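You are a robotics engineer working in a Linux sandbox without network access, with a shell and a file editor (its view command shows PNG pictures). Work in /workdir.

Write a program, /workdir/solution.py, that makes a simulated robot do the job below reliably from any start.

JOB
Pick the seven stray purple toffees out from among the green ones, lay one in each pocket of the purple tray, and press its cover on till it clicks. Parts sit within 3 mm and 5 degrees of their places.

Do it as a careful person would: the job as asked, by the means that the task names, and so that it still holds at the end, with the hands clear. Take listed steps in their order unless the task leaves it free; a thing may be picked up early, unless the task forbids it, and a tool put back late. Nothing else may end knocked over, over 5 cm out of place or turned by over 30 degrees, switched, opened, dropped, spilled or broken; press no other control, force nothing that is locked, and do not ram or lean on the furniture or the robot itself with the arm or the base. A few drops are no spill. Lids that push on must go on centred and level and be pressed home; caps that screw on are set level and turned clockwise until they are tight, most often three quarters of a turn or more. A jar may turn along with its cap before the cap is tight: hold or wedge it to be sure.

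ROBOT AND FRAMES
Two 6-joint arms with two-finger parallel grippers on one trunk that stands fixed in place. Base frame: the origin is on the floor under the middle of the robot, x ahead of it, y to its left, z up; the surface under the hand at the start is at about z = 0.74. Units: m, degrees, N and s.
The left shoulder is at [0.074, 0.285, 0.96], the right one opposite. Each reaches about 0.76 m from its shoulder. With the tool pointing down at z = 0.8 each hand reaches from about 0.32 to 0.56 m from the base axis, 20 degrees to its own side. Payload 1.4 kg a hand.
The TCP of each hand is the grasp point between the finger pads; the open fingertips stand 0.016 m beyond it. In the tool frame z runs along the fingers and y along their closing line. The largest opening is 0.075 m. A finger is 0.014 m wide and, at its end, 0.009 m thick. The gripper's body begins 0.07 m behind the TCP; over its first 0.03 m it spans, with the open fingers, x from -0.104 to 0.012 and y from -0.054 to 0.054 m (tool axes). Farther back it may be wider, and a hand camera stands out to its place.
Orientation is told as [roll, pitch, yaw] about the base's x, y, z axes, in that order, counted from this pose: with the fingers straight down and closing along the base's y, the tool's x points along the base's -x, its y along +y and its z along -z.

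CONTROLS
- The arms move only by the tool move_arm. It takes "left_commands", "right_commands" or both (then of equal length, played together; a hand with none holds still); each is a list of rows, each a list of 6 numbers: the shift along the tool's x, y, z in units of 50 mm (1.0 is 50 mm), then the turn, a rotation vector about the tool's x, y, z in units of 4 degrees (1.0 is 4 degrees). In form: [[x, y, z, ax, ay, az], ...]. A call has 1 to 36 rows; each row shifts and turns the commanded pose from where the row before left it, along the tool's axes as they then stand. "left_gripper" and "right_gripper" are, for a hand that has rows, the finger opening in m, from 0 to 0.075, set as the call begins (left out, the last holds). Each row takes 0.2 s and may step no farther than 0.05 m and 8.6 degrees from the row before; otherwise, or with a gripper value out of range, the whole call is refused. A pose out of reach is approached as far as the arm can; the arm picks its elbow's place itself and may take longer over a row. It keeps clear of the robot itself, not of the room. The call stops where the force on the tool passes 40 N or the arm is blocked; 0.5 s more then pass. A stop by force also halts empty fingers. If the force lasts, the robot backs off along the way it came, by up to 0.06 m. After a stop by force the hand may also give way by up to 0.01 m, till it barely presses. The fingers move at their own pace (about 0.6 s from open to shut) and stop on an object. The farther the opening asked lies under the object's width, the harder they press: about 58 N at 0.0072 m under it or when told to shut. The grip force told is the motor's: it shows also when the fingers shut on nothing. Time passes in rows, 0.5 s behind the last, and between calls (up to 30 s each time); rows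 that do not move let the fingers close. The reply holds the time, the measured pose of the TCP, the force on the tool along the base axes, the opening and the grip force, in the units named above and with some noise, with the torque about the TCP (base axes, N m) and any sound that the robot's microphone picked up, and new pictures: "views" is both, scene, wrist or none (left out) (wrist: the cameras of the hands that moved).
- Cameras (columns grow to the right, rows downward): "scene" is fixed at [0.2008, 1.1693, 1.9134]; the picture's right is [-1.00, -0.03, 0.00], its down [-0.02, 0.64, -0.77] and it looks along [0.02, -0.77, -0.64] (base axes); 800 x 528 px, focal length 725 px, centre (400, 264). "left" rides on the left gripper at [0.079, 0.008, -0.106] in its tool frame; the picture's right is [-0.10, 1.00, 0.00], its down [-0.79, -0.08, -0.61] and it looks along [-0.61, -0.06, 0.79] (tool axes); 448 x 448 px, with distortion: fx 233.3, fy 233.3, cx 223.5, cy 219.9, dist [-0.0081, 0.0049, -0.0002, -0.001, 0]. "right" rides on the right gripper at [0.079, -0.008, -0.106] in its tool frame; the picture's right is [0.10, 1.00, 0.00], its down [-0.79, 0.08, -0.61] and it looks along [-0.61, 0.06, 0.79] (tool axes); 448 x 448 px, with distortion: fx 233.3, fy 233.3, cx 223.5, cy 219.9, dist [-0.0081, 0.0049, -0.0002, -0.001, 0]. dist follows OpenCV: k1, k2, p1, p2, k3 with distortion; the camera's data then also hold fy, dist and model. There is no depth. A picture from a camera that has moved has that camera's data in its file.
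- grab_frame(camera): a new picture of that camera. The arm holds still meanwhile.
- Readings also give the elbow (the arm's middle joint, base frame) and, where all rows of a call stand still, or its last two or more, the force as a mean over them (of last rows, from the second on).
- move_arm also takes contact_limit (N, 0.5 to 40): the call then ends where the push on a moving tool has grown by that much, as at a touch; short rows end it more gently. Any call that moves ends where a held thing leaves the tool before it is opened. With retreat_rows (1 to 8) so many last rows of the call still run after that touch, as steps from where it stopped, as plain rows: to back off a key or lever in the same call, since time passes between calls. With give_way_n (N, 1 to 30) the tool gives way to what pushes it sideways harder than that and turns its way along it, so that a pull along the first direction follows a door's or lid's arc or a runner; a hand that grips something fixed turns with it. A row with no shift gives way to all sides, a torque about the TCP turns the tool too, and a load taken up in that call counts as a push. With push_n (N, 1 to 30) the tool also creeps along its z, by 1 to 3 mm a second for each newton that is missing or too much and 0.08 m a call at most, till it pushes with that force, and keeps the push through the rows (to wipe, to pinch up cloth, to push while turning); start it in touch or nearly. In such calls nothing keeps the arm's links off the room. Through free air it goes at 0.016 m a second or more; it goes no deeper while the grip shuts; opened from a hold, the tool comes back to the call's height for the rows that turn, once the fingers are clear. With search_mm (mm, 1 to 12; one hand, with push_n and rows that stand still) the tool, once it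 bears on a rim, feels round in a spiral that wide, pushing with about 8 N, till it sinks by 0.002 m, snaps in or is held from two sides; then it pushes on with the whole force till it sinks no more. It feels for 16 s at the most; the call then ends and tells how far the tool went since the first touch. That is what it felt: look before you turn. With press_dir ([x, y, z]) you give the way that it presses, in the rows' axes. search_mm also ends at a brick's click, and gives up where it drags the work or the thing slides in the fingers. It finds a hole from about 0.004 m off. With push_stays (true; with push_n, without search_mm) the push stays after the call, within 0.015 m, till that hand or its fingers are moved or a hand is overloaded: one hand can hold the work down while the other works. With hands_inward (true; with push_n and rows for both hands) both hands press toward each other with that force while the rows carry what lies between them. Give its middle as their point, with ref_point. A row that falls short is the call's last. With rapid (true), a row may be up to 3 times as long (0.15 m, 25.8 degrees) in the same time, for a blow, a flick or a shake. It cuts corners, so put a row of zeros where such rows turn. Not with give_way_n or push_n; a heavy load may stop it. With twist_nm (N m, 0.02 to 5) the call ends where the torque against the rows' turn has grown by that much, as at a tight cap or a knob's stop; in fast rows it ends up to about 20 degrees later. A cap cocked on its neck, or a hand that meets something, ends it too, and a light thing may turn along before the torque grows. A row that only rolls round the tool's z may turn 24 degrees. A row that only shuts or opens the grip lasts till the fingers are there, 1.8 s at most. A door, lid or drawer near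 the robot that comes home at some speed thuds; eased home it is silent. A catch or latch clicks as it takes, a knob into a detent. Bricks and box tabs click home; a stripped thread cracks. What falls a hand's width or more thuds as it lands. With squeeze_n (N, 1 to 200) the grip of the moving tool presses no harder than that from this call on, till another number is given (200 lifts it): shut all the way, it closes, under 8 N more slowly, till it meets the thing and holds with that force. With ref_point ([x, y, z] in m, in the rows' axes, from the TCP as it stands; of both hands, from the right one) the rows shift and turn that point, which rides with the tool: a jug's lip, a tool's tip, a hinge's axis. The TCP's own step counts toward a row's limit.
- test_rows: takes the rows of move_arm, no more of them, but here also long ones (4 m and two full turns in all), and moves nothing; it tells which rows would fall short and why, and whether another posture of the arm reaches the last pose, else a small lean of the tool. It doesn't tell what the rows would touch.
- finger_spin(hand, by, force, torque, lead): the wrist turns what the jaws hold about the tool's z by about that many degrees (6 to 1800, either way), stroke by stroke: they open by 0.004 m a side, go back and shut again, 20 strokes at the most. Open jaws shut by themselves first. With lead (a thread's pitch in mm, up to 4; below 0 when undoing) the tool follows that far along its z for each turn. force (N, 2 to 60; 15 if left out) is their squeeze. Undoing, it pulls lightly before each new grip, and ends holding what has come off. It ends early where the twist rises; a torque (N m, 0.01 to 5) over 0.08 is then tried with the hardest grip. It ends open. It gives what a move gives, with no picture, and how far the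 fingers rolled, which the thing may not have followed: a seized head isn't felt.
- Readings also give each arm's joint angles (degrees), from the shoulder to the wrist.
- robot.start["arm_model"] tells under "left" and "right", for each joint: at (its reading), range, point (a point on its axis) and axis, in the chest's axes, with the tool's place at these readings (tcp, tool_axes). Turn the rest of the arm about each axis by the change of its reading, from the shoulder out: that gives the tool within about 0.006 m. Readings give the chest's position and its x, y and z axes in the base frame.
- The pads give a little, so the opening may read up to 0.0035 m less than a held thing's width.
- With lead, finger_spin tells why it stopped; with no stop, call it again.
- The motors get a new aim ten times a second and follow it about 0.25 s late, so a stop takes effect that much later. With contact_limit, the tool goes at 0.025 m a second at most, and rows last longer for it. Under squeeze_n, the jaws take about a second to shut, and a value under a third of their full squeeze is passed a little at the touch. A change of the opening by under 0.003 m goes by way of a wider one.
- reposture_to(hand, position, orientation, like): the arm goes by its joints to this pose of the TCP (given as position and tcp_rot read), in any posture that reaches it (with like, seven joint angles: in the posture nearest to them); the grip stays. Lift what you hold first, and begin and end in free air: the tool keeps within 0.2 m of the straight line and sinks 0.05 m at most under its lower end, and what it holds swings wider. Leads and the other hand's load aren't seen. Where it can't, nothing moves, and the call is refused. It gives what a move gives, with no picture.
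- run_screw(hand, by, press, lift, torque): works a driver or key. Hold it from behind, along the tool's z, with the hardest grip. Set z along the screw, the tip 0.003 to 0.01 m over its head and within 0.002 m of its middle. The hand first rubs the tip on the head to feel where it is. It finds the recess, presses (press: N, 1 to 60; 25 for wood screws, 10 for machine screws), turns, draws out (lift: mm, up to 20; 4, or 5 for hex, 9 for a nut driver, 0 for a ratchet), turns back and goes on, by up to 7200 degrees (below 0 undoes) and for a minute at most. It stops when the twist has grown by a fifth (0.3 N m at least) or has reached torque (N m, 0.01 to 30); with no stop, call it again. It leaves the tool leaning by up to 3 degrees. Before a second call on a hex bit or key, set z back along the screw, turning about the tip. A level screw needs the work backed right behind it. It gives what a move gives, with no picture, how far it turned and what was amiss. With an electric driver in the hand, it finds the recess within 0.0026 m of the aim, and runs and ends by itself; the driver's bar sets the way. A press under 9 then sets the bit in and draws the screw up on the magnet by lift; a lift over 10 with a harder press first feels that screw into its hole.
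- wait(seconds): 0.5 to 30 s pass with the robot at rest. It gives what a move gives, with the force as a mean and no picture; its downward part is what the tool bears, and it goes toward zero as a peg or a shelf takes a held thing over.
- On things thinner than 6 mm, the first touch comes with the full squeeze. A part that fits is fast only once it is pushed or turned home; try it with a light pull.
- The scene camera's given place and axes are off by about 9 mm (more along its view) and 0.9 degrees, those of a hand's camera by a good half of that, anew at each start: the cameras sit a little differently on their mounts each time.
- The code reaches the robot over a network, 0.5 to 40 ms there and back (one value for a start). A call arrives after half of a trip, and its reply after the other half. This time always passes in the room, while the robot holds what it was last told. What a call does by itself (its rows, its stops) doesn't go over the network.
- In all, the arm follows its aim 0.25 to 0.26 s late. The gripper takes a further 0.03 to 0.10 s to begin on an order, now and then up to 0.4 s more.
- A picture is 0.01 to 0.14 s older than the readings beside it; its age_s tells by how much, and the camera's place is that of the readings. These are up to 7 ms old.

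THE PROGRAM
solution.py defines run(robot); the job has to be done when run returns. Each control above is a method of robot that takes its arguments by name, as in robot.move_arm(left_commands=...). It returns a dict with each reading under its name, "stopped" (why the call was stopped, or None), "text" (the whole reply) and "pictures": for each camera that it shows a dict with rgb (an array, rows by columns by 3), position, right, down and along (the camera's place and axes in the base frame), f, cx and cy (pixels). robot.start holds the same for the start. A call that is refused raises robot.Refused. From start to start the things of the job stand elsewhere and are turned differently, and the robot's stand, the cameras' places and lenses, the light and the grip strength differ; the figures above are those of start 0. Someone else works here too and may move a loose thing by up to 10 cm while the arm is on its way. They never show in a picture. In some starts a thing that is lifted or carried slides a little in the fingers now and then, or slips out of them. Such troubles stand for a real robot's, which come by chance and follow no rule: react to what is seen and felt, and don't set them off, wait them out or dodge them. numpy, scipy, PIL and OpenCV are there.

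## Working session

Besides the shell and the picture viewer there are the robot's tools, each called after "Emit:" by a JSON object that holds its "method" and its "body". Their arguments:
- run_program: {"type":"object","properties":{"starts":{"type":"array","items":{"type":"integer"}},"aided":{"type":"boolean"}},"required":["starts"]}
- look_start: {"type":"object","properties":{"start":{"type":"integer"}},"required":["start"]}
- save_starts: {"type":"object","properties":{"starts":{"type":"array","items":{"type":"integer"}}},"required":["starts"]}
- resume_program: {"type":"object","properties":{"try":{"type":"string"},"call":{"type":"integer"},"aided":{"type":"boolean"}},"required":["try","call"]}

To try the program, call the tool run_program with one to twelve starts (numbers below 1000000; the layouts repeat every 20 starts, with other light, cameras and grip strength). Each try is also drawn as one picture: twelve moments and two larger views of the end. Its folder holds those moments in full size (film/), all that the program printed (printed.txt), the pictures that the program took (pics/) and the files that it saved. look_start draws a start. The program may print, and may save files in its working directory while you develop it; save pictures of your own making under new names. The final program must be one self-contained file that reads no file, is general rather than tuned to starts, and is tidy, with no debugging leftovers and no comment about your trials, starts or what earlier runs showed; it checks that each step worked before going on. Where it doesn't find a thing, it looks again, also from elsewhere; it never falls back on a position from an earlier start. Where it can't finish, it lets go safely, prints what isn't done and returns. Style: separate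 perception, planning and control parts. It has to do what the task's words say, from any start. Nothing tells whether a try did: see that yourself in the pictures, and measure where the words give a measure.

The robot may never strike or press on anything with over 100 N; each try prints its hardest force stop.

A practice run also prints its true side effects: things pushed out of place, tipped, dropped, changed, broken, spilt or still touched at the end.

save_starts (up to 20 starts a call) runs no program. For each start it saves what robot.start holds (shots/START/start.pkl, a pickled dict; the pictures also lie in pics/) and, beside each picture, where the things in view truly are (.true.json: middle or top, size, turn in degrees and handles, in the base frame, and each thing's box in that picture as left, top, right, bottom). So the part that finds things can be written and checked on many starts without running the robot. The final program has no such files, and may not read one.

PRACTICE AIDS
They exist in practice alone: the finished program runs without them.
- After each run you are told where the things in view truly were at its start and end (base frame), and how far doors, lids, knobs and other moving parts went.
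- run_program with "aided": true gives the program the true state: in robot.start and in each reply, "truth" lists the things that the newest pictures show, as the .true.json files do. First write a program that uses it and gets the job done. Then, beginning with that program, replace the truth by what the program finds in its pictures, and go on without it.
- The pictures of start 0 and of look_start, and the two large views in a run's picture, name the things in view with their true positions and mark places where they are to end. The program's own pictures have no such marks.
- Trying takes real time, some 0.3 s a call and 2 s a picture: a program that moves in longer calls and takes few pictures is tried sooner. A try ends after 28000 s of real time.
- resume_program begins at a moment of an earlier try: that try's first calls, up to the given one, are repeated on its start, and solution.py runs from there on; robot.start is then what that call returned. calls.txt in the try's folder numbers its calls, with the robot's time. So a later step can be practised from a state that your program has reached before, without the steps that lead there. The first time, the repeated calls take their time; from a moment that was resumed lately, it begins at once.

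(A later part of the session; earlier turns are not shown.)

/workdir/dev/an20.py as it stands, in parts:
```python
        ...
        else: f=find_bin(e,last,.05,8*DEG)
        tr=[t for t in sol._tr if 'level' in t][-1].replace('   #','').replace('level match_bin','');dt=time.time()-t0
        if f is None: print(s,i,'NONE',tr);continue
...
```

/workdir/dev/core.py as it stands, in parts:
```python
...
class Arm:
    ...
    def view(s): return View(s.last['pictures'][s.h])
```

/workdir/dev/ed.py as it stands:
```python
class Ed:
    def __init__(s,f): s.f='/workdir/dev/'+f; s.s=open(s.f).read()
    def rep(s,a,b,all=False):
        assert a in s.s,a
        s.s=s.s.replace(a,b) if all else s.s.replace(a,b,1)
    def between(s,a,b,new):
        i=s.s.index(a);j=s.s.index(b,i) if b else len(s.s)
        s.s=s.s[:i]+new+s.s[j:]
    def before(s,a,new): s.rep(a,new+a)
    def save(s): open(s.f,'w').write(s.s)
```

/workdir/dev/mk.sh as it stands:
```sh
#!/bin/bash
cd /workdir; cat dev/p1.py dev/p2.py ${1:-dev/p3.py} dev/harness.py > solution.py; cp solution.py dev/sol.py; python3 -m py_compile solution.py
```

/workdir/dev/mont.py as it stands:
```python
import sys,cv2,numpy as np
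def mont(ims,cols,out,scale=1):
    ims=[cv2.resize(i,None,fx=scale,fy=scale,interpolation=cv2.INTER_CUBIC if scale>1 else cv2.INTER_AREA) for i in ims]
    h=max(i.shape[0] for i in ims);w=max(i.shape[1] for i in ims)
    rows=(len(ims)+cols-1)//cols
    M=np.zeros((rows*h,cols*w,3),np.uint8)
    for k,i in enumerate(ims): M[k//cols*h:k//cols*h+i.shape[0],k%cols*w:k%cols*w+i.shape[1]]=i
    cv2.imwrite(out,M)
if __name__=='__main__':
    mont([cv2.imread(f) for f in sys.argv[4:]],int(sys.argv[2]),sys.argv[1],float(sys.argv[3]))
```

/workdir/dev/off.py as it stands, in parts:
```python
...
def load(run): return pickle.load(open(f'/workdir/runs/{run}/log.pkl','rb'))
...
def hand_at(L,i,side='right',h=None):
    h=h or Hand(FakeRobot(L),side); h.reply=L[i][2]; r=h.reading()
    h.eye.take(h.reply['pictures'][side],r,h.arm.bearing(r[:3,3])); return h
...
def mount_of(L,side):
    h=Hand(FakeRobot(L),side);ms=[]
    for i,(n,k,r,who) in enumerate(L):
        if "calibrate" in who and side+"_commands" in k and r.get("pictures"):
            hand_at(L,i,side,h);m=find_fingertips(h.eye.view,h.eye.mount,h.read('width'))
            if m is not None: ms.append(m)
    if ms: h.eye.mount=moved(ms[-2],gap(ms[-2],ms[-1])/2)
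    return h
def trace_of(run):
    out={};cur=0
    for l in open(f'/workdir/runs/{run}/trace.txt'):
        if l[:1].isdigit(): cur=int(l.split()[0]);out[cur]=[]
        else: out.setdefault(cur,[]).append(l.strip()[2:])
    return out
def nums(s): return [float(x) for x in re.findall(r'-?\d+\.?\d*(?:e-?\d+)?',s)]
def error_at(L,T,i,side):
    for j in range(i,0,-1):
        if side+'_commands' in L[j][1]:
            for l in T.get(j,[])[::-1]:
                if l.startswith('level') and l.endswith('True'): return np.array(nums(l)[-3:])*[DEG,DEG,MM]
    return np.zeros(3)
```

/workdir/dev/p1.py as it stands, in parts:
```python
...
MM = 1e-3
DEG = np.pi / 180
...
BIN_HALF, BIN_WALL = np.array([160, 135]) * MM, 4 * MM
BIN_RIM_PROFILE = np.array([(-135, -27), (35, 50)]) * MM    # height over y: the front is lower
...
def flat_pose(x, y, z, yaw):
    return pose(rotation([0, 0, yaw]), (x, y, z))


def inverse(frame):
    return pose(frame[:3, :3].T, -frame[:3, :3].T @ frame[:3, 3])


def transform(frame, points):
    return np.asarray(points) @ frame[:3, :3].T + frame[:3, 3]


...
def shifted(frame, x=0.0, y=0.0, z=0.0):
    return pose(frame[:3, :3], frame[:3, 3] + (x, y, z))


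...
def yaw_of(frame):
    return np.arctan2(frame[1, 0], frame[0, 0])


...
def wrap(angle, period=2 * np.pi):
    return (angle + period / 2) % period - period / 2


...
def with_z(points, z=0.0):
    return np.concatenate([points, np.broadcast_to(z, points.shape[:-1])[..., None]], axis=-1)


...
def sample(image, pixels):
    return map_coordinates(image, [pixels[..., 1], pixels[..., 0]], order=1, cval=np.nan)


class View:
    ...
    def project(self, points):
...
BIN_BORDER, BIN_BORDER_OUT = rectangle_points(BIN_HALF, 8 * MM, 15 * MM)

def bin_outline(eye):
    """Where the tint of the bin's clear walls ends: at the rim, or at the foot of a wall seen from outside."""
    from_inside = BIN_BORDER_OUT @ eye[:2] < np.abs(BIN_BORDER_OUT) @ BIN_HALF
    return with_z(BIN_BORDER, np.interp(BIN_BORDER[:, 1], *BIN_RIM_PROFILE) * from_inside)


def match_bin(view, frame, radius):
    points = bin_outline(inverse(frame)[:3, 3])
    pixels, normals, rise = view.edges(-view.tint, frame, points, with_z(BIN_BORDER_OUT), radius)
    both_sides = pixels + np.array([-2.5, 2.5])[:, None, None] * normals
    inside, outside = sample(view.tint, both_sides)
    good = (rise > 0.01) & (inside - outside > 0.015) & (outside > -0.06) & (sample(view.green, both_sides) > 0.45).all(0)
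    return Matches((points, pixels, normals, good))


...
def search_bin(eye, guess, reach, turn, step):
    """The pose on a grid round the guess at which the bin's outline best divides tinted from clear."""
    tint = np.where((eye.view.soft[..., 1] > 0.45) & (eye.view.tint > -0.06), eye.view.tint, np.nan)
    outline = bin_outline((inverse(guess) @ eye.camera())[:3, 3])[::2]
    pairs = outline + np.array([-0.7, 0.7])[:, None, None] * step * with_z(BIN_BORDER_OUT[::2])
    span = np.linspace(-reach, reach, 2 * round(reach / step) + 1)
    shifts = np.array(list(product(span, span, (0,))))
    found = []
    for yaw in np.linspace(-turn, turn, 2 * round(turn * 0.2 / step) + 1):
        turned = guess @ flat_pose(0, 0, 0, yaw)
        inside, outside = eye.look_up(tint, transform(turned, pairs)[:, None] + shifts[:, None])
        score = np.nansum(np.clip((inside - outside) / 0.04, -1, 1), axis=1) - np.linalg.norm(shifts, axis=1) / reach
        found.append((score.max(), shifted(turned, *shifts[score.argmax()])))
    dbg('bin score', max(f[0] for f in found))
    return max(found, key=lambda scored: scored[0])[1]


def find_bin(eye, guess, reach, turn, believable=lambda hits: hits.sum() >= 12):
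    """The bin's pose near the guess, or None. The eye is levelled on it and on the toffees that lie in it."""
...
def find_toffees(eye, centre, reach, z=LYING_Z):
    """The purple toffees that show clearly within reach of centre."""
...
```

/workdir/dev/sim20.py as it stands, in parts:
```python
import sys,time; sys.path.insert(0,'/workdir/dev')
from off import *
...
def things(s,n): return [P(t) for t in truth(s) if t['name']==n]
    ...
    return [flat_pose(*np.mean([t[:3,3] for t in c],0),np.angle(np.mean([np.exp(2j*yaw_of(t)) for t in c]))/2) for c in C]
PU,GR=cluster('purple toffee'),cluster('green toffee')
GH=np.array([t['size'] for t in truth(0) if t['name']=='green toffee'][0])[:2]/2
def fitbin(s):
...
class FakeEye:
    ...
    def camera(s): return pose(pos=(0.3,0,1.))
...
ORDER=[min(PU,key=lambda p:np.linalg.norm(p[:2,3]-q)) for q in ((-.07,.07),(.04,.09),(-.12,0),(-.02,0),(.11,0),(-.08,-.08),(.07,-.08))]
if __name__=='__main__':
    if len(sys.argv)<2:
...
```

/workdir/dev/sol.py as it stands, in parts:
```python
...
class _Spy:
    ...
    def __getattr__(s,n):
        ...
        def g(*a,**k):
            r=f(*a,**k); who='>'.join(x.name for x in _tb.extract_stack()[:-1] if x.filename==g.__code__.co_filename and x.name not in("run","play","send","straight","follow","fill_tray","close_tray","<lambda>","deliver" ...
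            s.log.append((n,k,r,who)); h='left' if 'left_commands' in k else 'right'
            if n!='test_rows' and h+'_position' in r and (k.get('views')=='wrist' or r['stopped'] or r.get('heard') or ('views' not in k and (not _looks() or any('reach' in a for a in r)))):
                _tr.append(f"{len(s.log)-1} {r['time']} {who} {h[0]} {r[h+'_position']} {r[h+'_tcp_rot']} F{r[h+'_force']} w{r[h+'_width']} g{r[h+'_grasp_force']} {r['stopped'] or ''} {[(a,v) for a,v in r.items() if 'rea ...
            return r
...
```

View /workdir/tmp/a.png

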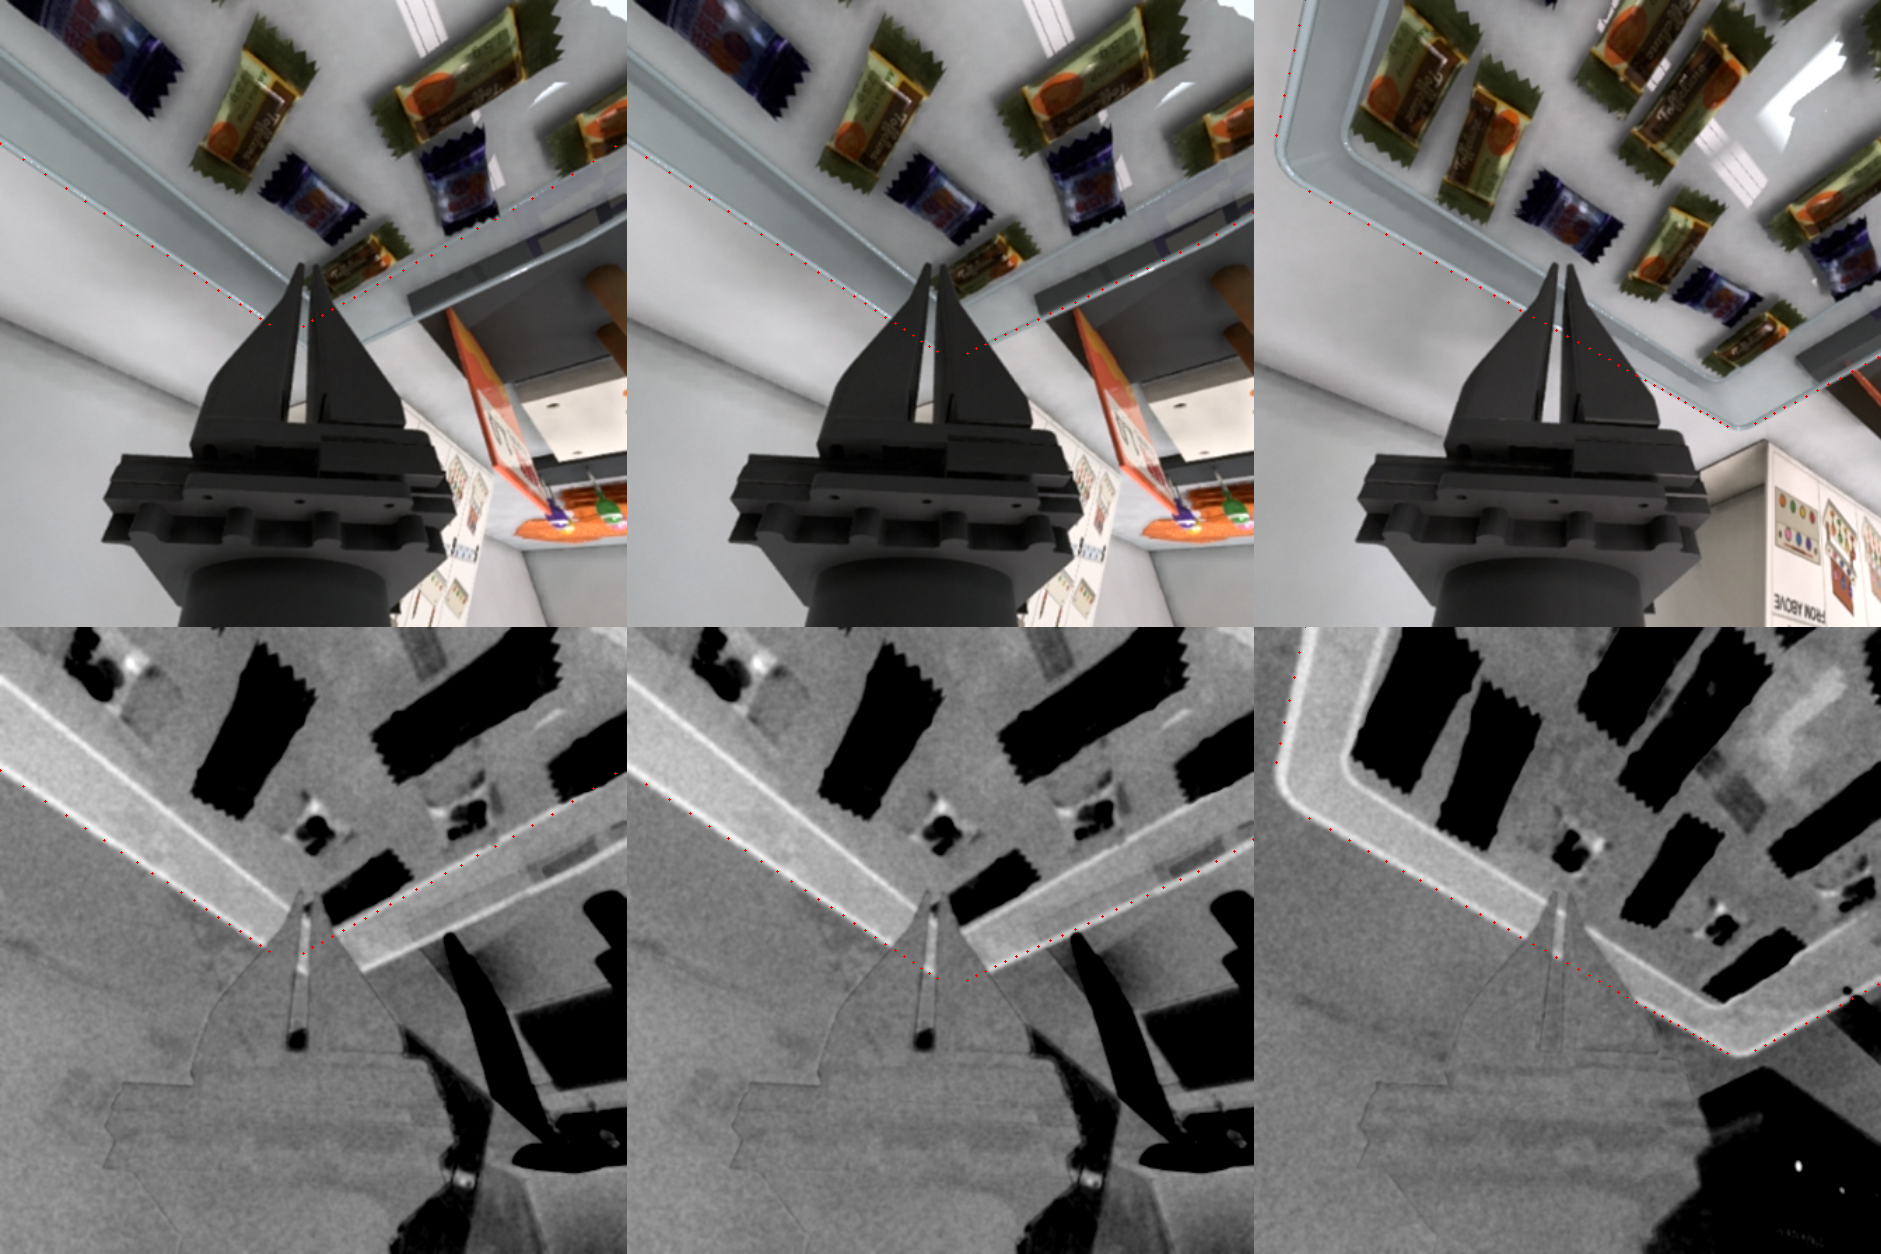

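```bash
cd /workdir; cat > dev/an26.py <<'E'
import sys; sys.path.insert(0,'/workdir/dev')
from off import *
from kin import truth
from multiprocessing import Pool
sol.dbg=lambda *a:None
import sim20
def job(run):
    s=int(run.split('start')[1])%20; B=sim20.fitbin(s)
    inb=[(inverse(B)@t) for t in sim20.things(s,'purple toffee')]
    L=load(run);T=trace_of(run);H={k:mount_of(L,k) for k in('left','right')};prev={};out=[]
    for i in sorted(T):
        ls=[l for l in T[i] if l.startswith('level match_bin')]
        if not ls: continue
        side='left' if 'left_commands' in L[i][1] else 'right'; n=nums(ls[-1])
        old=flat_pose(n[1]*MM,n[2]*MM,.74,n[4]*DEG)
        if side in prev and len(out)<26:
            h=H[side]; hand_at(L,i,side,h); h.eye.error=error_at(L,T,i,side); h.eye.levelled_at=h.eye.reading
            tf=find_toffees(h.eye,old[:3,3],.2)
            def err(b):
                if b is None: return None
                best=None
                for t in tf:
                    for q in inb:
                        if abs(wrap(yaw_of(inverse(b)@t)-yaw_of(q),np.pi))>10*DEG: continue
                        d=(inverse(b)@t)[:2,3]-q[:2,3]
                        cnt=sum(min(np.linalg.norm((inverse(b)@u)[:2,3]-d-r[:2,3]) for r in inb)<8*MM for u in tf)-np.linalg.norm(d)*5
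                        if best is None or cnt>best[0]: best=(cnt,d)
                return None if best is None else (best[1]/MM).round().astype(int).tolist()
            e0=err(old)
            h.eye.error=error_at(L,T,i-1,side); h.eye.levelled_at=shifted(h.eye.reading,.1)
            new=find_bin(h.eye,prev[side],50*MM,8*DEG)
            tf=find_toffees(h.eye,old[:3,3],.2)
            out.append(f"{i}{side[0]} {e0}>{err(new)}")
            if new is not None: old=new
        prev[side]=old
    return run,out
if __name__=='__main__':
    for run,out in Pool(6).imap(job,sys.argv[1:]): print(run,' | '.join(out).replace(', ',','))
E
nproc
python3 - <<'E'
import sys; sys.path.insert(0,'/workdir/dev')
from ed import Ed
e=Ed('p1.py')
e.rep("(sample(view.green, both_sides) > 0.45).all(0)","(sample(view.green, both_sides) > 0.1).all(0)")
e.rep("(eye.view.soft[..., 1] > 0.45) & (eye.view.tint > -0.06)","(eye.view.soft[..., 1] > 0.1) & (eye.view.tint > -0.06)")
e.save()
E
dev/mk.sh; cd dev; time python3 an26.py 020_start{0,3,7,8,13,17}
```

```text
2
020_start0 72r [-1,0]>[-1,0] | 106r [-1,-1]>[-1,0] | 109r [0,0]>[0,0] | 145r [-1,0]>[0,0] | 175r [1,1]>[0,0] | 216r [0,-3]>[0,-3] | 219r [-1,-1]>[-1,-1] | 248r [-1,-1]>[-1,-1] | 285r [0,-3]>[0,-3]
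020_start3 39r [0,0]>[0,0] | 76r [-1,0]>[0,0] | 78r [0,0]>[0,0] | 118r [-1,0]>[0,1] | 151r [2,1]>[1,1] | 153r [-1,0]>[-1,0] | 156r [-40,-1]>[1,0] | 158r [-1,-1]>[-1,-2] | 179r [0,2]>[1,2] | 181r [0,-1]>[0,-1] | 197r [2,-1]>[2,1] | 203l [0,2]>[0,1] | 209r [0,2]>[0,2] | 212r [1,-1]>[0,-1] | 229r [-1,0]>[-1,0] | 235l [0,3]>[0,2] | 241r [-4,1]>[-4,1] | 243r [1,0]>[1,0] | 260r [-39,0]>[1,1] | 266l [0,2]>[0,2] | 274r [5,-11]>[5,-11] | 278r [-37,0]>[1,0] | 297r [-3,-10]>[-3,-10] | 303l [1,-10]>[1,-10] | 310r [-4,11]>[-4,11] | 313r [-3,-9]>[-3,-9]
020_start7 23r [0,0]>[0,0] | 94r [0,0]>[0,0] | 97r [0,0]>[1,0] | 145r [0,0]>[0,0] | 180r [0,0]>[0,0] | 214r [-41,1]>[-41,1] | 252r [0,0]>[0,0] | 287r [0,0]>[0,0] | 320r [1,0]>[1,0]
020_start8 38r [0,0]>[0,0] | 73r [0,1]>[0,1] | 75r [0,0]>[0,0] | 119r [-1,0]>[-1,0] | 162r [0,1]>[0,1] | 165r [-1,0]>[-1,0] | 167r [-1,0]>[-1,0] | 183l [-1,-3]>[-1,-3] | 211l None>None | 225r [-1,1]>[-1,1] | 266r [-1,-1]>[0,1] | 318r [-1,0]>[-1,0] | 325l [-10,-5]>[-26,15] | 328l [1,-3]>[1,-2] | 358l None>[79,-47] | 380r [96,-79]>[96,-79] | 421l [-1,1]>[-1,1] | 423l [0,-1]>[0,-1] | 442l [-7,-5]>[-7,-4] | 444l [-5,-7]>[-5,-7] | 461l [-2,-12]>[-2,-12] | 481l [-4,0]>[-4,0] | 484l [-2,-2]>[-2,-2] | 504l [-6,-11]>[-6,-11] | 507l [-4,-13]>[-4,-13] | 527l [-4,-10]>[-4,-10]
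020_start13 41r [-1,0]>[6,-9] | 57r [0,0]>[0,0] | 92r [-1,-2]>[-1,-1] | 94r [0,-1]>[0,0] | 128r [0,0]>[1,-1] | 130r [1,0]>[1,0] | 164r [0,-1]>[0,0] | 167r [1,0]>[1,0] | 169r [-1,-2]>[0,-1] | 186l [1,1]>[1,1] | 210l None>None | 224r [0,0]>[0,0] | 266l [-1,0]>[-1,0] | 268l [1,0]>[1,0] | 289l None>None | 305r [3,7]>[3,7] | 307r [3,7]>[3,7] | 337r [0,0]>[0,0] | 344l [0,0]>[0,0] | 350r [-3,1]>[-3,1] | 352r [0,0]>[0,0] | 368r [1,-1]>[1,0] | 375l [0,0]>[0,0] | 381r [-4,6]>[-5,8] | 383r [1,-1]>[1,-1] | 404r [-7,4]>[-4,-2]
020_start17 52r [0,0]>[0,0] | 68r [10,0]>[10,0] | 103r [-1,-1]>[-2,-1] | 105r [0,0]>[0,0] | 149r [2,0]>[1,0] | 195r [-1,0]>[-1,0] | 197r [-5,0]>[0,1] | 199r [0,1]>[0,1] | 201r [1,0]>[1,0] | 214l [0,1]>[0,1] | 240r [0,0]>[0,0] | 265r [0,0]>[0,0] | 290r [0,0]>[0,0] | 311r [0,0]>[0,0] | 331r [0,0]>[0,0] | 343l [-2,1]>[-2,1] | 354r [0,0]>[0,0] | 357r [0,1]>[0,1] | 364l [-1,1]>[-1,1] | 366l [1,0]>[1,0] | 393l [-4,2]>[39,1] | 407r [-3,0]>[-4,1] | 467r [-4,1]>[-4,1]
real	2m33.335s
user	4m41.617s
sys	0m5.897s
```

```bash
cd /workdir; cat > dev/an27.py <<'E'
import sys; sys.path.insert(0,'/workdir/dev')
from off import *
sol.dbg=lambda *a:print('  ',*a) if a[0]!='toffees' else None
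ims=[]
for a in sys.argv[1:]:
    s,i=a.split('/'); run='020_start'+s; i=int(i)
    L=load(run);T=trace_of(run); side='left' if 'left_commands' in L[i][1] else 'right'; h=mount_of(L,side)
    for j in range(i-1,0,-1):
        ls=[l for l in T.get(j,[]) if l.startswith('level match_bin') and l.endswith('True')]
        if ls and side+'_commands' in L[j][1]: break
    n=nums(ls[-1]); prev=flat_pose(n[1]*MM,n[2]*MM,.74,n[4]*DEG); print(a,L[i][3],j,n)
    hand_at(L,i,side,h); h.eye.error=error_at(L,T,i-1,side); h.eye.levelled_at=shifted(h.eye.reading,.1)
    b=find_bin(h.eye,prev,50*MM,8*DEG)
    v=h.eye.view; im=np.clip(v.rgb*170,0,255).astype('uint8'); t=np.clip(128+v.tint*1500,0,255).astype('uint8'); t=np.dstack([t]*3)
    for k in (im,t):
        k=k.copy()
        for f,c in ((prev,(0,255,0)),(b,(255,0,0))):
          if f is not None:
            for p in v.project(transform(inverse(h.eye.camera())@f,bin_outline((inverse(f)@h.eye.camera())[:3,3]))): cv2.circle(k,(int(p[0]),int(p[1])),1,c,-1)
        ims.append(k)
cv2.imwrite('/workdir/tmp/a.png',np.vstack([np.hstack(ims[0::2]),np.hstack(ims[1::2])])[...,::-1])
E
cd dev; python3 an27.py 7/214 13/41 17/68 17/393
```

```text
7/214 persist>move_on>fill_pocket>plan>examine>look_at>swing 180 [5.0, 331.47, -214.07, 740.0, -92.92, 39.0, 136.0, 1.24, 0.32, -3.72]
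   bin score 9.407563298373999
   level match_bin 4 [ 318.42 -249.76  740.  ] -93.471865913464 22 136 [ 1.28  1.26 -2.69] True
   bin score 9.753617286682129
   level match_bin 3 [ 319.27 -250.91  740.  ] -93.23609605190501 22 136 [ 0.88  1.32 -2.86] True
13/41 persist>draw_bin_out>look_into_bin>look_at>swing 34 [7.0, 296.63, 44.91, 740.0, -85.21, 66.0, 136.0, -3.72, -1.88, -0.34]
   bin score 33.02726821899414
   level match_bin 5 [294.97  56.7  740.  ] -85.22201545956017 77 136 [-2.8  -1.17  3.96] True
   bin score 32.962059020996094
   level match_bin 5 [294.32  56.74 740.  ] -85.27308081346597 78 136 [-2.66 -1.05  3.92] True
17/68 persist>move_on>fill_pocket>plan>examine>look_at>swing 52 [7.0, 297.7, 33.3, 740.0, -92.37, 52.0, 136.0, -2.29, -1.77, -6.17]
   bin score 23.56089950539841
   level match_bin 4 [327.11  61.24 740.  ] -92.30545045456655 50 136 [-2.67 -1.24 -7.44] True
   bin score 27.8609561920166
   level match_bin 4 [326.21  34.96 740.  ] -92.27087362110306 57 136 [-2.76 -1.32 -7.85] True
17/393 persist>move_on><genexpr>>bring_nearer>swing 366 [4.0, 320.29, 33.14, 740.0, -86.42, 76.0, 136.0, -1.02, 1.74, -2.78]
   bin score 13.563245113413101
   level match_bin 2 [313.67  71.66 740.  ] -86.28978779662172 28 136 [-0.46  1.89 -5.71] True
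   bin score 13.750530242919922
   level match_bin 2 [315.32  72.41 740.  ] -86.2391210542204 28 136 [ 0.18  1.66 -7.16] True
```

View /workdir/tmp/a.png

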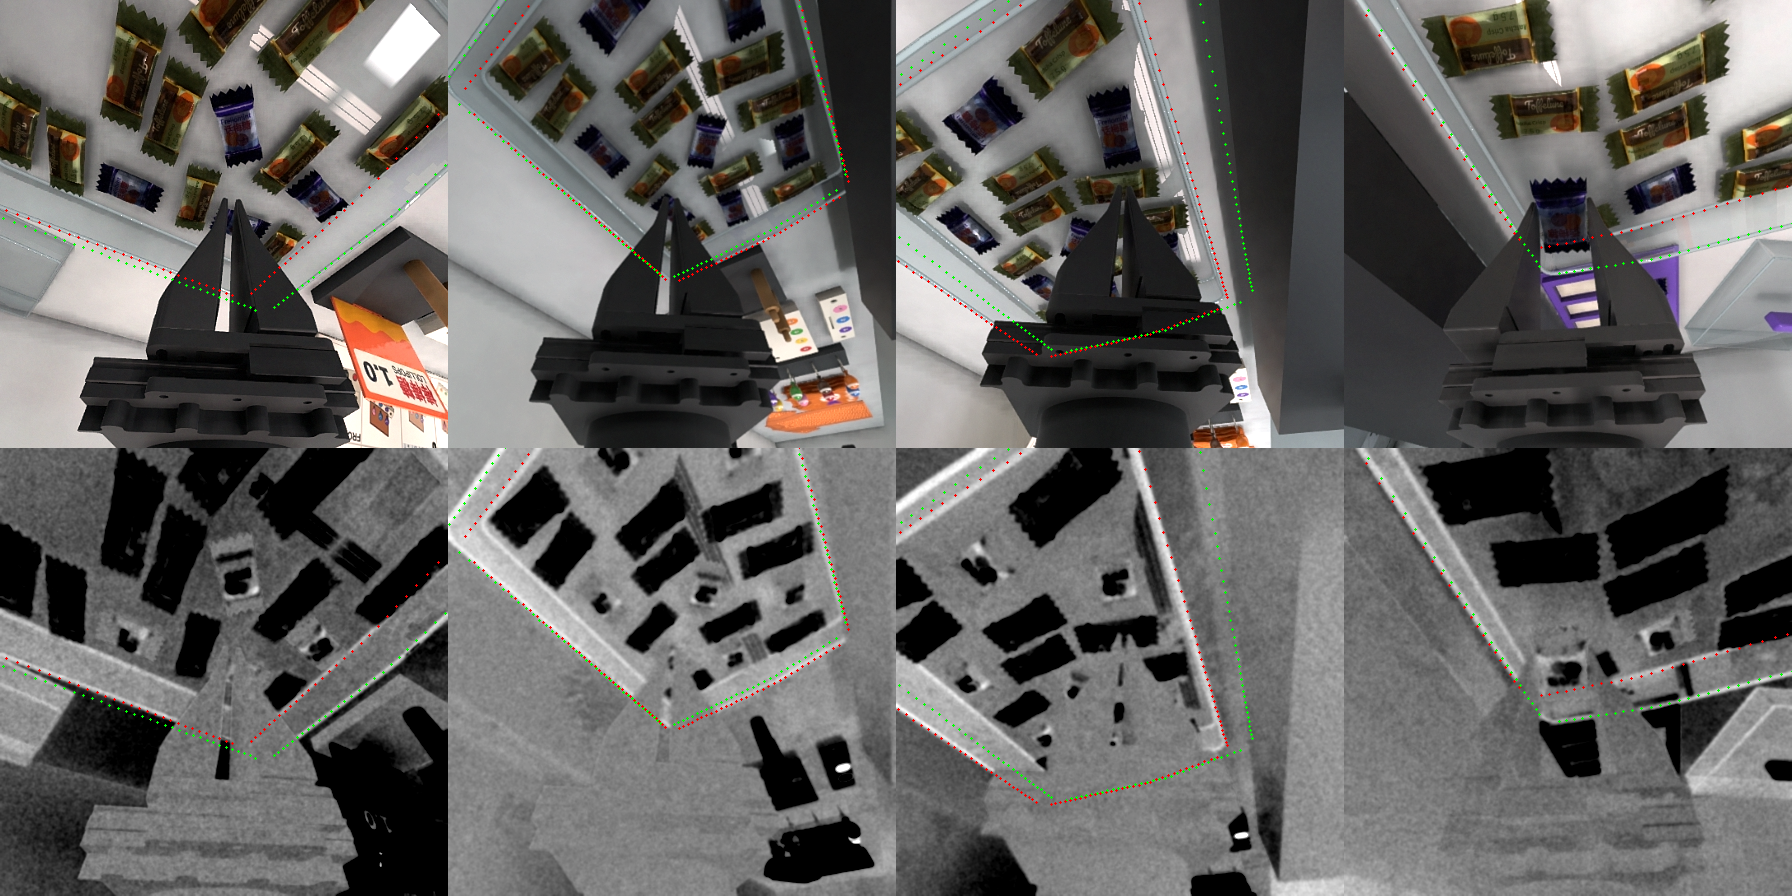

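```bash
cd /workdir; python3 - <<'E'
import sys; sys.path.insert(0,'/workdir/dev')
from ed import Ed
e=Ed('p1.py')
e.between("def bin_outline(eye):","def match_bin",'''def bin_outlines(eye):
    """Where the tint of the bin's clear walls ends on the outside and on the inside: at the rim or at the foot."""
    from_inside = BIN_BORDER_OUT @ eye[:2] < np.abs(BIN_BORDER_OUT) @ BIN_HALF
    rim = np.interp(BIN_BORDER[:, 1], *BIN_RIM_PROFILE)
    return (with_z(BIN_BORDER, np.where(from_inside, rim, 0)),
            with_z(BIN_BORDER - BIN_WALL * BIN_BORDER_OUT, np.where(from_inside, 0, rim)))


''')
e.rep("    points = bin_outline(inverse(frame)[:3, 3])\n","    points = bin_outlines(inverse(frame)[:3, 3])[0]\n")
e.rep('''    outline = bin_outline((inverse(guess) @ eye.camera())[:3, 3])[::2]
    pairs = outline + np.array([-0.7, 0.7])[:, None, None] * step * with_z(BIN_BORDER_OUT[::2])
''','''    outlines = np.vstack(bin_outlines((inverse(guess) @ eye.camera())[:3, 3]))[::2]
    off_the_wall = with_z(np.vstack([BIN_BORDER_OUT, -BIN_BORDER_OUT]))[::2]
    pairs = outlines + np.array([-0.7, 0.7])[:, None, None] * step * off_the_wall
''')
e.rep('''    """The pose on a grid round the guess at which the bin's outline best divides tinted from clear."""''','''    """The pose on a grid round the guess at which the bin's outlines best divide tinted from clear."""''')
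e.rep("- np.linalg.norm(shifts, axis=1) / reach","- 3 * np.linalg.norm(shifts, axis=1) / reach")
e.save()
E
dev/mk.sh; cd dev; sed -i 's/bin_outline((inverse(f)@h.eye.camera())\[:3,3\])/np.vstack(bin_outlines((inverse(f)@h.eye.camera())[:3,3]))/; s/((prev,(0,255,0)),(b,(255,0,0)))/((b,(255,0,0)),)/' an27.py; python3 an27.py 7/214 13/41 17/68 17/393
```

```text
7/214 persist>move_on>fill_pocket>plan>examine>look_at>swing 180 [5.0, 331.47, -214.07, 740.0, -92.92, 39.0, 136.0, 1.24, 0.32, -3.72]
   bin score 19.584133442601164
   level match_bin 4 [ 325.07 -156.14  740.  ] -93.45433453448011 8 136 [ 1.23  0.75 -3.04] True
   bin score 20.594860076904297
   level match_bin 4 [ 325.46 -155.69  740.  ] -93.49180231736257 8 136 [ 1.27  0.37 -3.37] False
13/41 persist>draw_bin_out>look_into_bin>look_at>swing 34 [7.0, 296.63, 44.91, 740.0, -85.21, 66.0, 136.0, -3.72, -1.88, -0.34]
   bin score 48.12832489013672
   level match_bin 5 [294.97  56.7  740.  ] -85.22201545956017 77 136 [-2.8  -1.17  3.96] True
   bin score 50.52880859375
   level match_bin 5 [294.32  56.74 740.  ] -85.27308081346597 78 136 [-2.66 -1.05  3.92] True
17/68 persist>move_on>fill_pocket>plan>examine>look_at>swing 52 [7.0, 297.7, 33.3, 740.0, -92.37, 52.0, 136.0, -2.29, -1.77, -6.17]
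   bin score 43.88864352373735
   level match_bin 3 [327.42  75.93 740.  ] -92.29022134134219 48 136 [-2.42 -1.26 -6.84] True
   bin score 51.36284255981445
   level match_bin 3 [327.42  75.69 740.  ] -92.29571574265934 48 136 [-2.46 -1.21 -6.8 ] True
17/393 persist>move_on><genexpr>>bring_nearer>swing 366 [4.0, 320.29, 33.14, 740.0, -86.42, 76.0, 136.0, -1.02, 1.74, -2.78]
   bin score 22.26274719238281
   level match_bin 3 [313.48  27.94 740.  ] -86.88835870748863 25 136 [-2.44  1.53 -3.7 ] True
   bin score 28.0124454498291
   level match_bin 2 [316.15  29.37 740.  ] -86.50590349502129 25 136 [-1.04  1.66 -5.93] True
```

View /workdir/tmp/a.png

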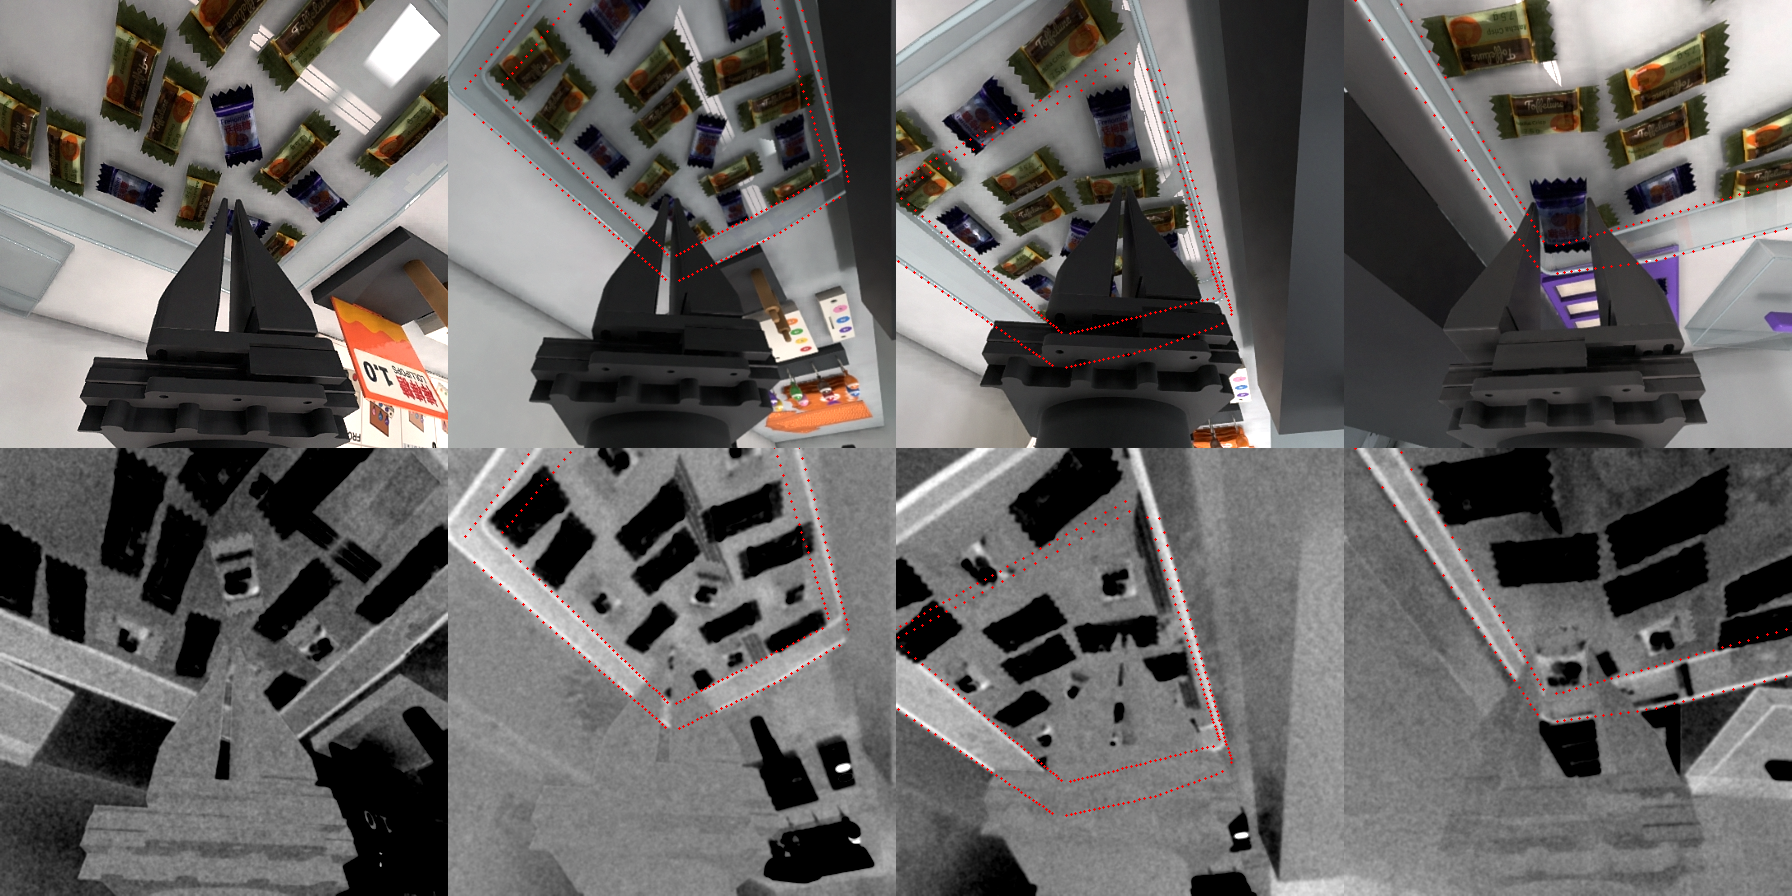

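```bash
cd /workdir; python3 - <<'E'
import sys; sys.path.insert(0,'/workdir/dev')
from ed import Ed
e=Ed('p1.py')
e.rep("    tint = np.where((eye.view.soft[..., 1] > 0.1) & (eye.view.tint > -0.06), eye.view.tint, np.nan)\n","    tint = np.clip((eye.view.tint - 0.01) / 0.03, 0, 1)\n")
e.rep("np.nansum(np.clip((inside - outside) / 0.04, -1, 1), axis=1)","np.nansum(inside - outside, axis=1)")
e.rep('''    both_sides = pixels + np.array([-2.5, 2.5])[:, None, None] * normals
    inside, outside = sample(view.tint, both_sides)
    good = (rise > 0.01) & (inside - outside > 0.015) & (outside > -0.06) & (sample(view.green, both_sides) > 0.1).all(0)
''','''    inside, outside = sample(view.tint, pixels - 2.5 * normals), sample(view.tint, pixels + 2.5 * normals)
    good = (rise > 0.01) & (inside - outside > 0.015) & (inside > 0.012)
''')
e.save()
E
dev/mk.sh; cd dev; python3 an27.py 7/214 13/41 17/68 17/393; time python3 an26.py 020_start{0,3,7,8,13,17}
```

```text
7/214 persist>move_on>fill_pocket>plan>examine>look_at>swing 180 [5.0, 331.47, -214.07, 740.0, -92.92, 39.0, 136.0, 1.24, 0.32, -3.72]
   bin score 16.756714248657225
   level match_bin 4 [ 321.3  -209.48  740.  ] -93.51677306814113 38 136 [ 1.24  1.11 -2.82] True
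   bin score 24.329914093017578
   level match_bin 4 [ 321.39 -209.37  740.  ] -93.51142944975727 38 136 [ 1.25  1.07 -2.8 ] True
13/41 persist>draw_bin_out>look_into_bin>look_at>swing 34 [7.0, 296.63, 44.91, 740.0, -85.21, 66.0, 136.0, -3.72, -1.88, -0.34]
   bin score 52.19001007080078
   level match_bin 5 [295.65  47.16 740.  ] -87.37672420781935 35 136 [-2.88 -1.32 -1.95] True
   bin score 36.194540950075314
   level match_bin 5 [294.29  56.62 740.  ] -85.24986240883202 78 136 [-2.67 -1.02  3.94] True
17/68 persist>move_on>fill_pocket>plan>examine>look_at>swing 52 [7.0, 297.7, 33.3, 740.0, -92.37, 52.0, 136.0, -2.29, -1.77, -6.17]
   bin score 40.74598591244389
   level match_bin 4 [325.28  24.75 740.  ] -92.25401038941864 56 136 [-2.34 -1.26 -6.5 ] True
   bin score 61.059383392333984
   level match_bin 4 [325.26  24.72 740.  ] -92.25538295492639 56 136 [-2.33 -1.24 -6.46] True
17/393 persist>move_on><genexpr>>bring_nearer>swing 366 [4.0, 320.29, 33.14, 740.0, -86.42, 76.0, 136.0, -1.02, 1.74, -2.78]
   bin score 16.73941970803513
   level match_bin 3 [315.62  27.34 740.  ] -86.28450477517092 36 136 [-0.68  1.86 -4.45] True
   bin score 30.31930160522461
   level match_bin 2 [316.99  29.18 740.  ] -86.39946896237798 32 136 [-0.51  1.67 -6.41] True
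020_start0 72r [-1,0]>[-1,0] | 106r [-1,-1]>[-1,0] | 109r [0,0]>[0,0] | 145r [-1,0]>[0,0] | 175r [1,1]>[0,0] | 216r [0,-3]>[0,-3] | 219r [-1,-1]>[-1,-1] | 248r [-1,-1]>[-1,-1] | 285r [0,-3]>[2,-11]
020_start3 39r [0,0]>[0,0] | 76r [-1,0]>[0,0] | 78r [0,0]>[0,0] | 118r [-1,0]>[0,1] | 151r [2,1]>[1,1] | 153r [-1,0]>[-1,0] | 156r [-40,-1]>[1,0] | 158r [-1,-1]>[-1,0] | 179r [0,2]>[1,2] | 181r [0,-1]>[0,-1] | 197r [2,-1]>[2,-1] | 203l [0,2]>[0,1] | 209r [0,2]>[0,2] | 212r [1,-1]>[0,-1] | 229r [-1,0]>[-1,0] | 235l [0,3]>[0,2] | 241r [-4,1]>[-4,1] | 243r [1,0]>[1,0] | 260r [-39,0]>[1,1] | 266l [0,2]>[0,2] | 274r [5,-11]>[5,-11] | 278r [-37,0]>[1,0] | 297r [-3,-10]>[-3,-10] | 303l [1,-10]>[1,-10] | 310r [-4,11]>[-4,11] | 313r [-3,-9]>[-4,-9]
020_start7 23r [0,0]>[0,0] | 94r [0,0]>[0,0] | 97r [0,0]>[0,0] | 145r [0,0]>[0,0] | 180r [0,0]>[0,0] | 214r [-41,1]>[0,0] | 252r [0,0]>[0,0] | 287r [0,0]>[0,0] | 320r [1,0]>[1,0]
020_start8 38r [0,0]>[0,0] | 73r [0,1]>[0,1] | 75r [0,0]>[0,0] | 119r [-1,0]>[-1,0] | 162r [0,1]>[0,1] | 165r [-1,0]>[-1,0] | 167r [-1,0]>[-1,1] | 183l [-1,-3]>[-1,-3] | 211l None>None | 225r [-1,1]>[-1,1] | 266r [-1,-1]>[0,1] | 318r [-1,0]>[-1,0] | 325l [-10,-5]>[-10,-5] | 328l [1,-3]>[1,-2] | 358l None>None | 380r [96,-79]>[96,-79] | 421l [-1,1]>[-1,1] | 423l [0,-1]>[0,-1] | 442l [-7,-5]>[-7,-4] | 444l [-5,-7]>[-5,-6] | 461l [-2,-12]>[-2,-12] | 481l [-4,0]>[-4,0] | 484l [-2,-2]>[-2,-2] | 504l [-6,-11]>[-6,-11] | 507l [-4,-13]>[-4,-13] | 527l [-4,-10]>[-4,-10]
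020_start13 41r [-1,0]>[6,-9] | 57r [0,0]>[0,0] | 92r [-1,-2]>[0,-1] | 94r [0,-1]>[0,1] | 128r [0,0]>[1,-1] | 130r [1,0]>[1,0] | 164r [0,-1]>[0,0] | 167r [1,0]>[1,0] | 169r [-1,-2]>[0,-1] | 186l [1,1]>[1,1] | 210l None>None | 224r [0,0]>[0,0] | 266l [-1,0]>[-1,0] | 268l [1,0]>[1,0] | 289l None>None | 305r [3,7]>[3,7] | 307r [3,7]>[3,7] | 337r [0,0]>[0,0] | 344l [0,0]>[0,0] | 350r [-3,1]>[-3,1] | 352r [0,0]>[0,0] | 368r [1,-1]>[1,0] | 375l [0,0]>[0,0] | 381r [-4,6]>[-4,7] | 383r [1,-1]>[1,-1] | 404r [-7,4]>[-4,-2]
020_start17 52r [0,0]>[0,0] | 68r [10,0]>[0,0] | 103r [-1,-1]>[-2,-1] | 105r [0,0]>[0,0] | 149r [2,0]>[1,0] | 195r [-1,0]>[48,1] | 197r [-5,0]>[0,1] | 199r [0,1]>[0,1] | 201r [1,0]>[1,0] | 214l [0,1]>[0,1] | 240r [0,0]>[0,0] | 265r [0,0]>[0,0] | 290r [0,0]>[0,0] | 311r [0,0]>[0,0] | 331r [0,0]>[0,0] | 343l [-2,1]>[-1,1] | 354r [0,0]>[0,0] | 357r [0,1]>[0,1] | 364l [-1,1]>[-1,1] | 366l [1,0]>[0,0] | 393l [-4,2]>[-4,1] | 407r [-3,0]>[-4,1] | 467r [-4,1]>[-4,1]
real	2m22.520s
user	4m27.459s
sys	0m5.093s
```

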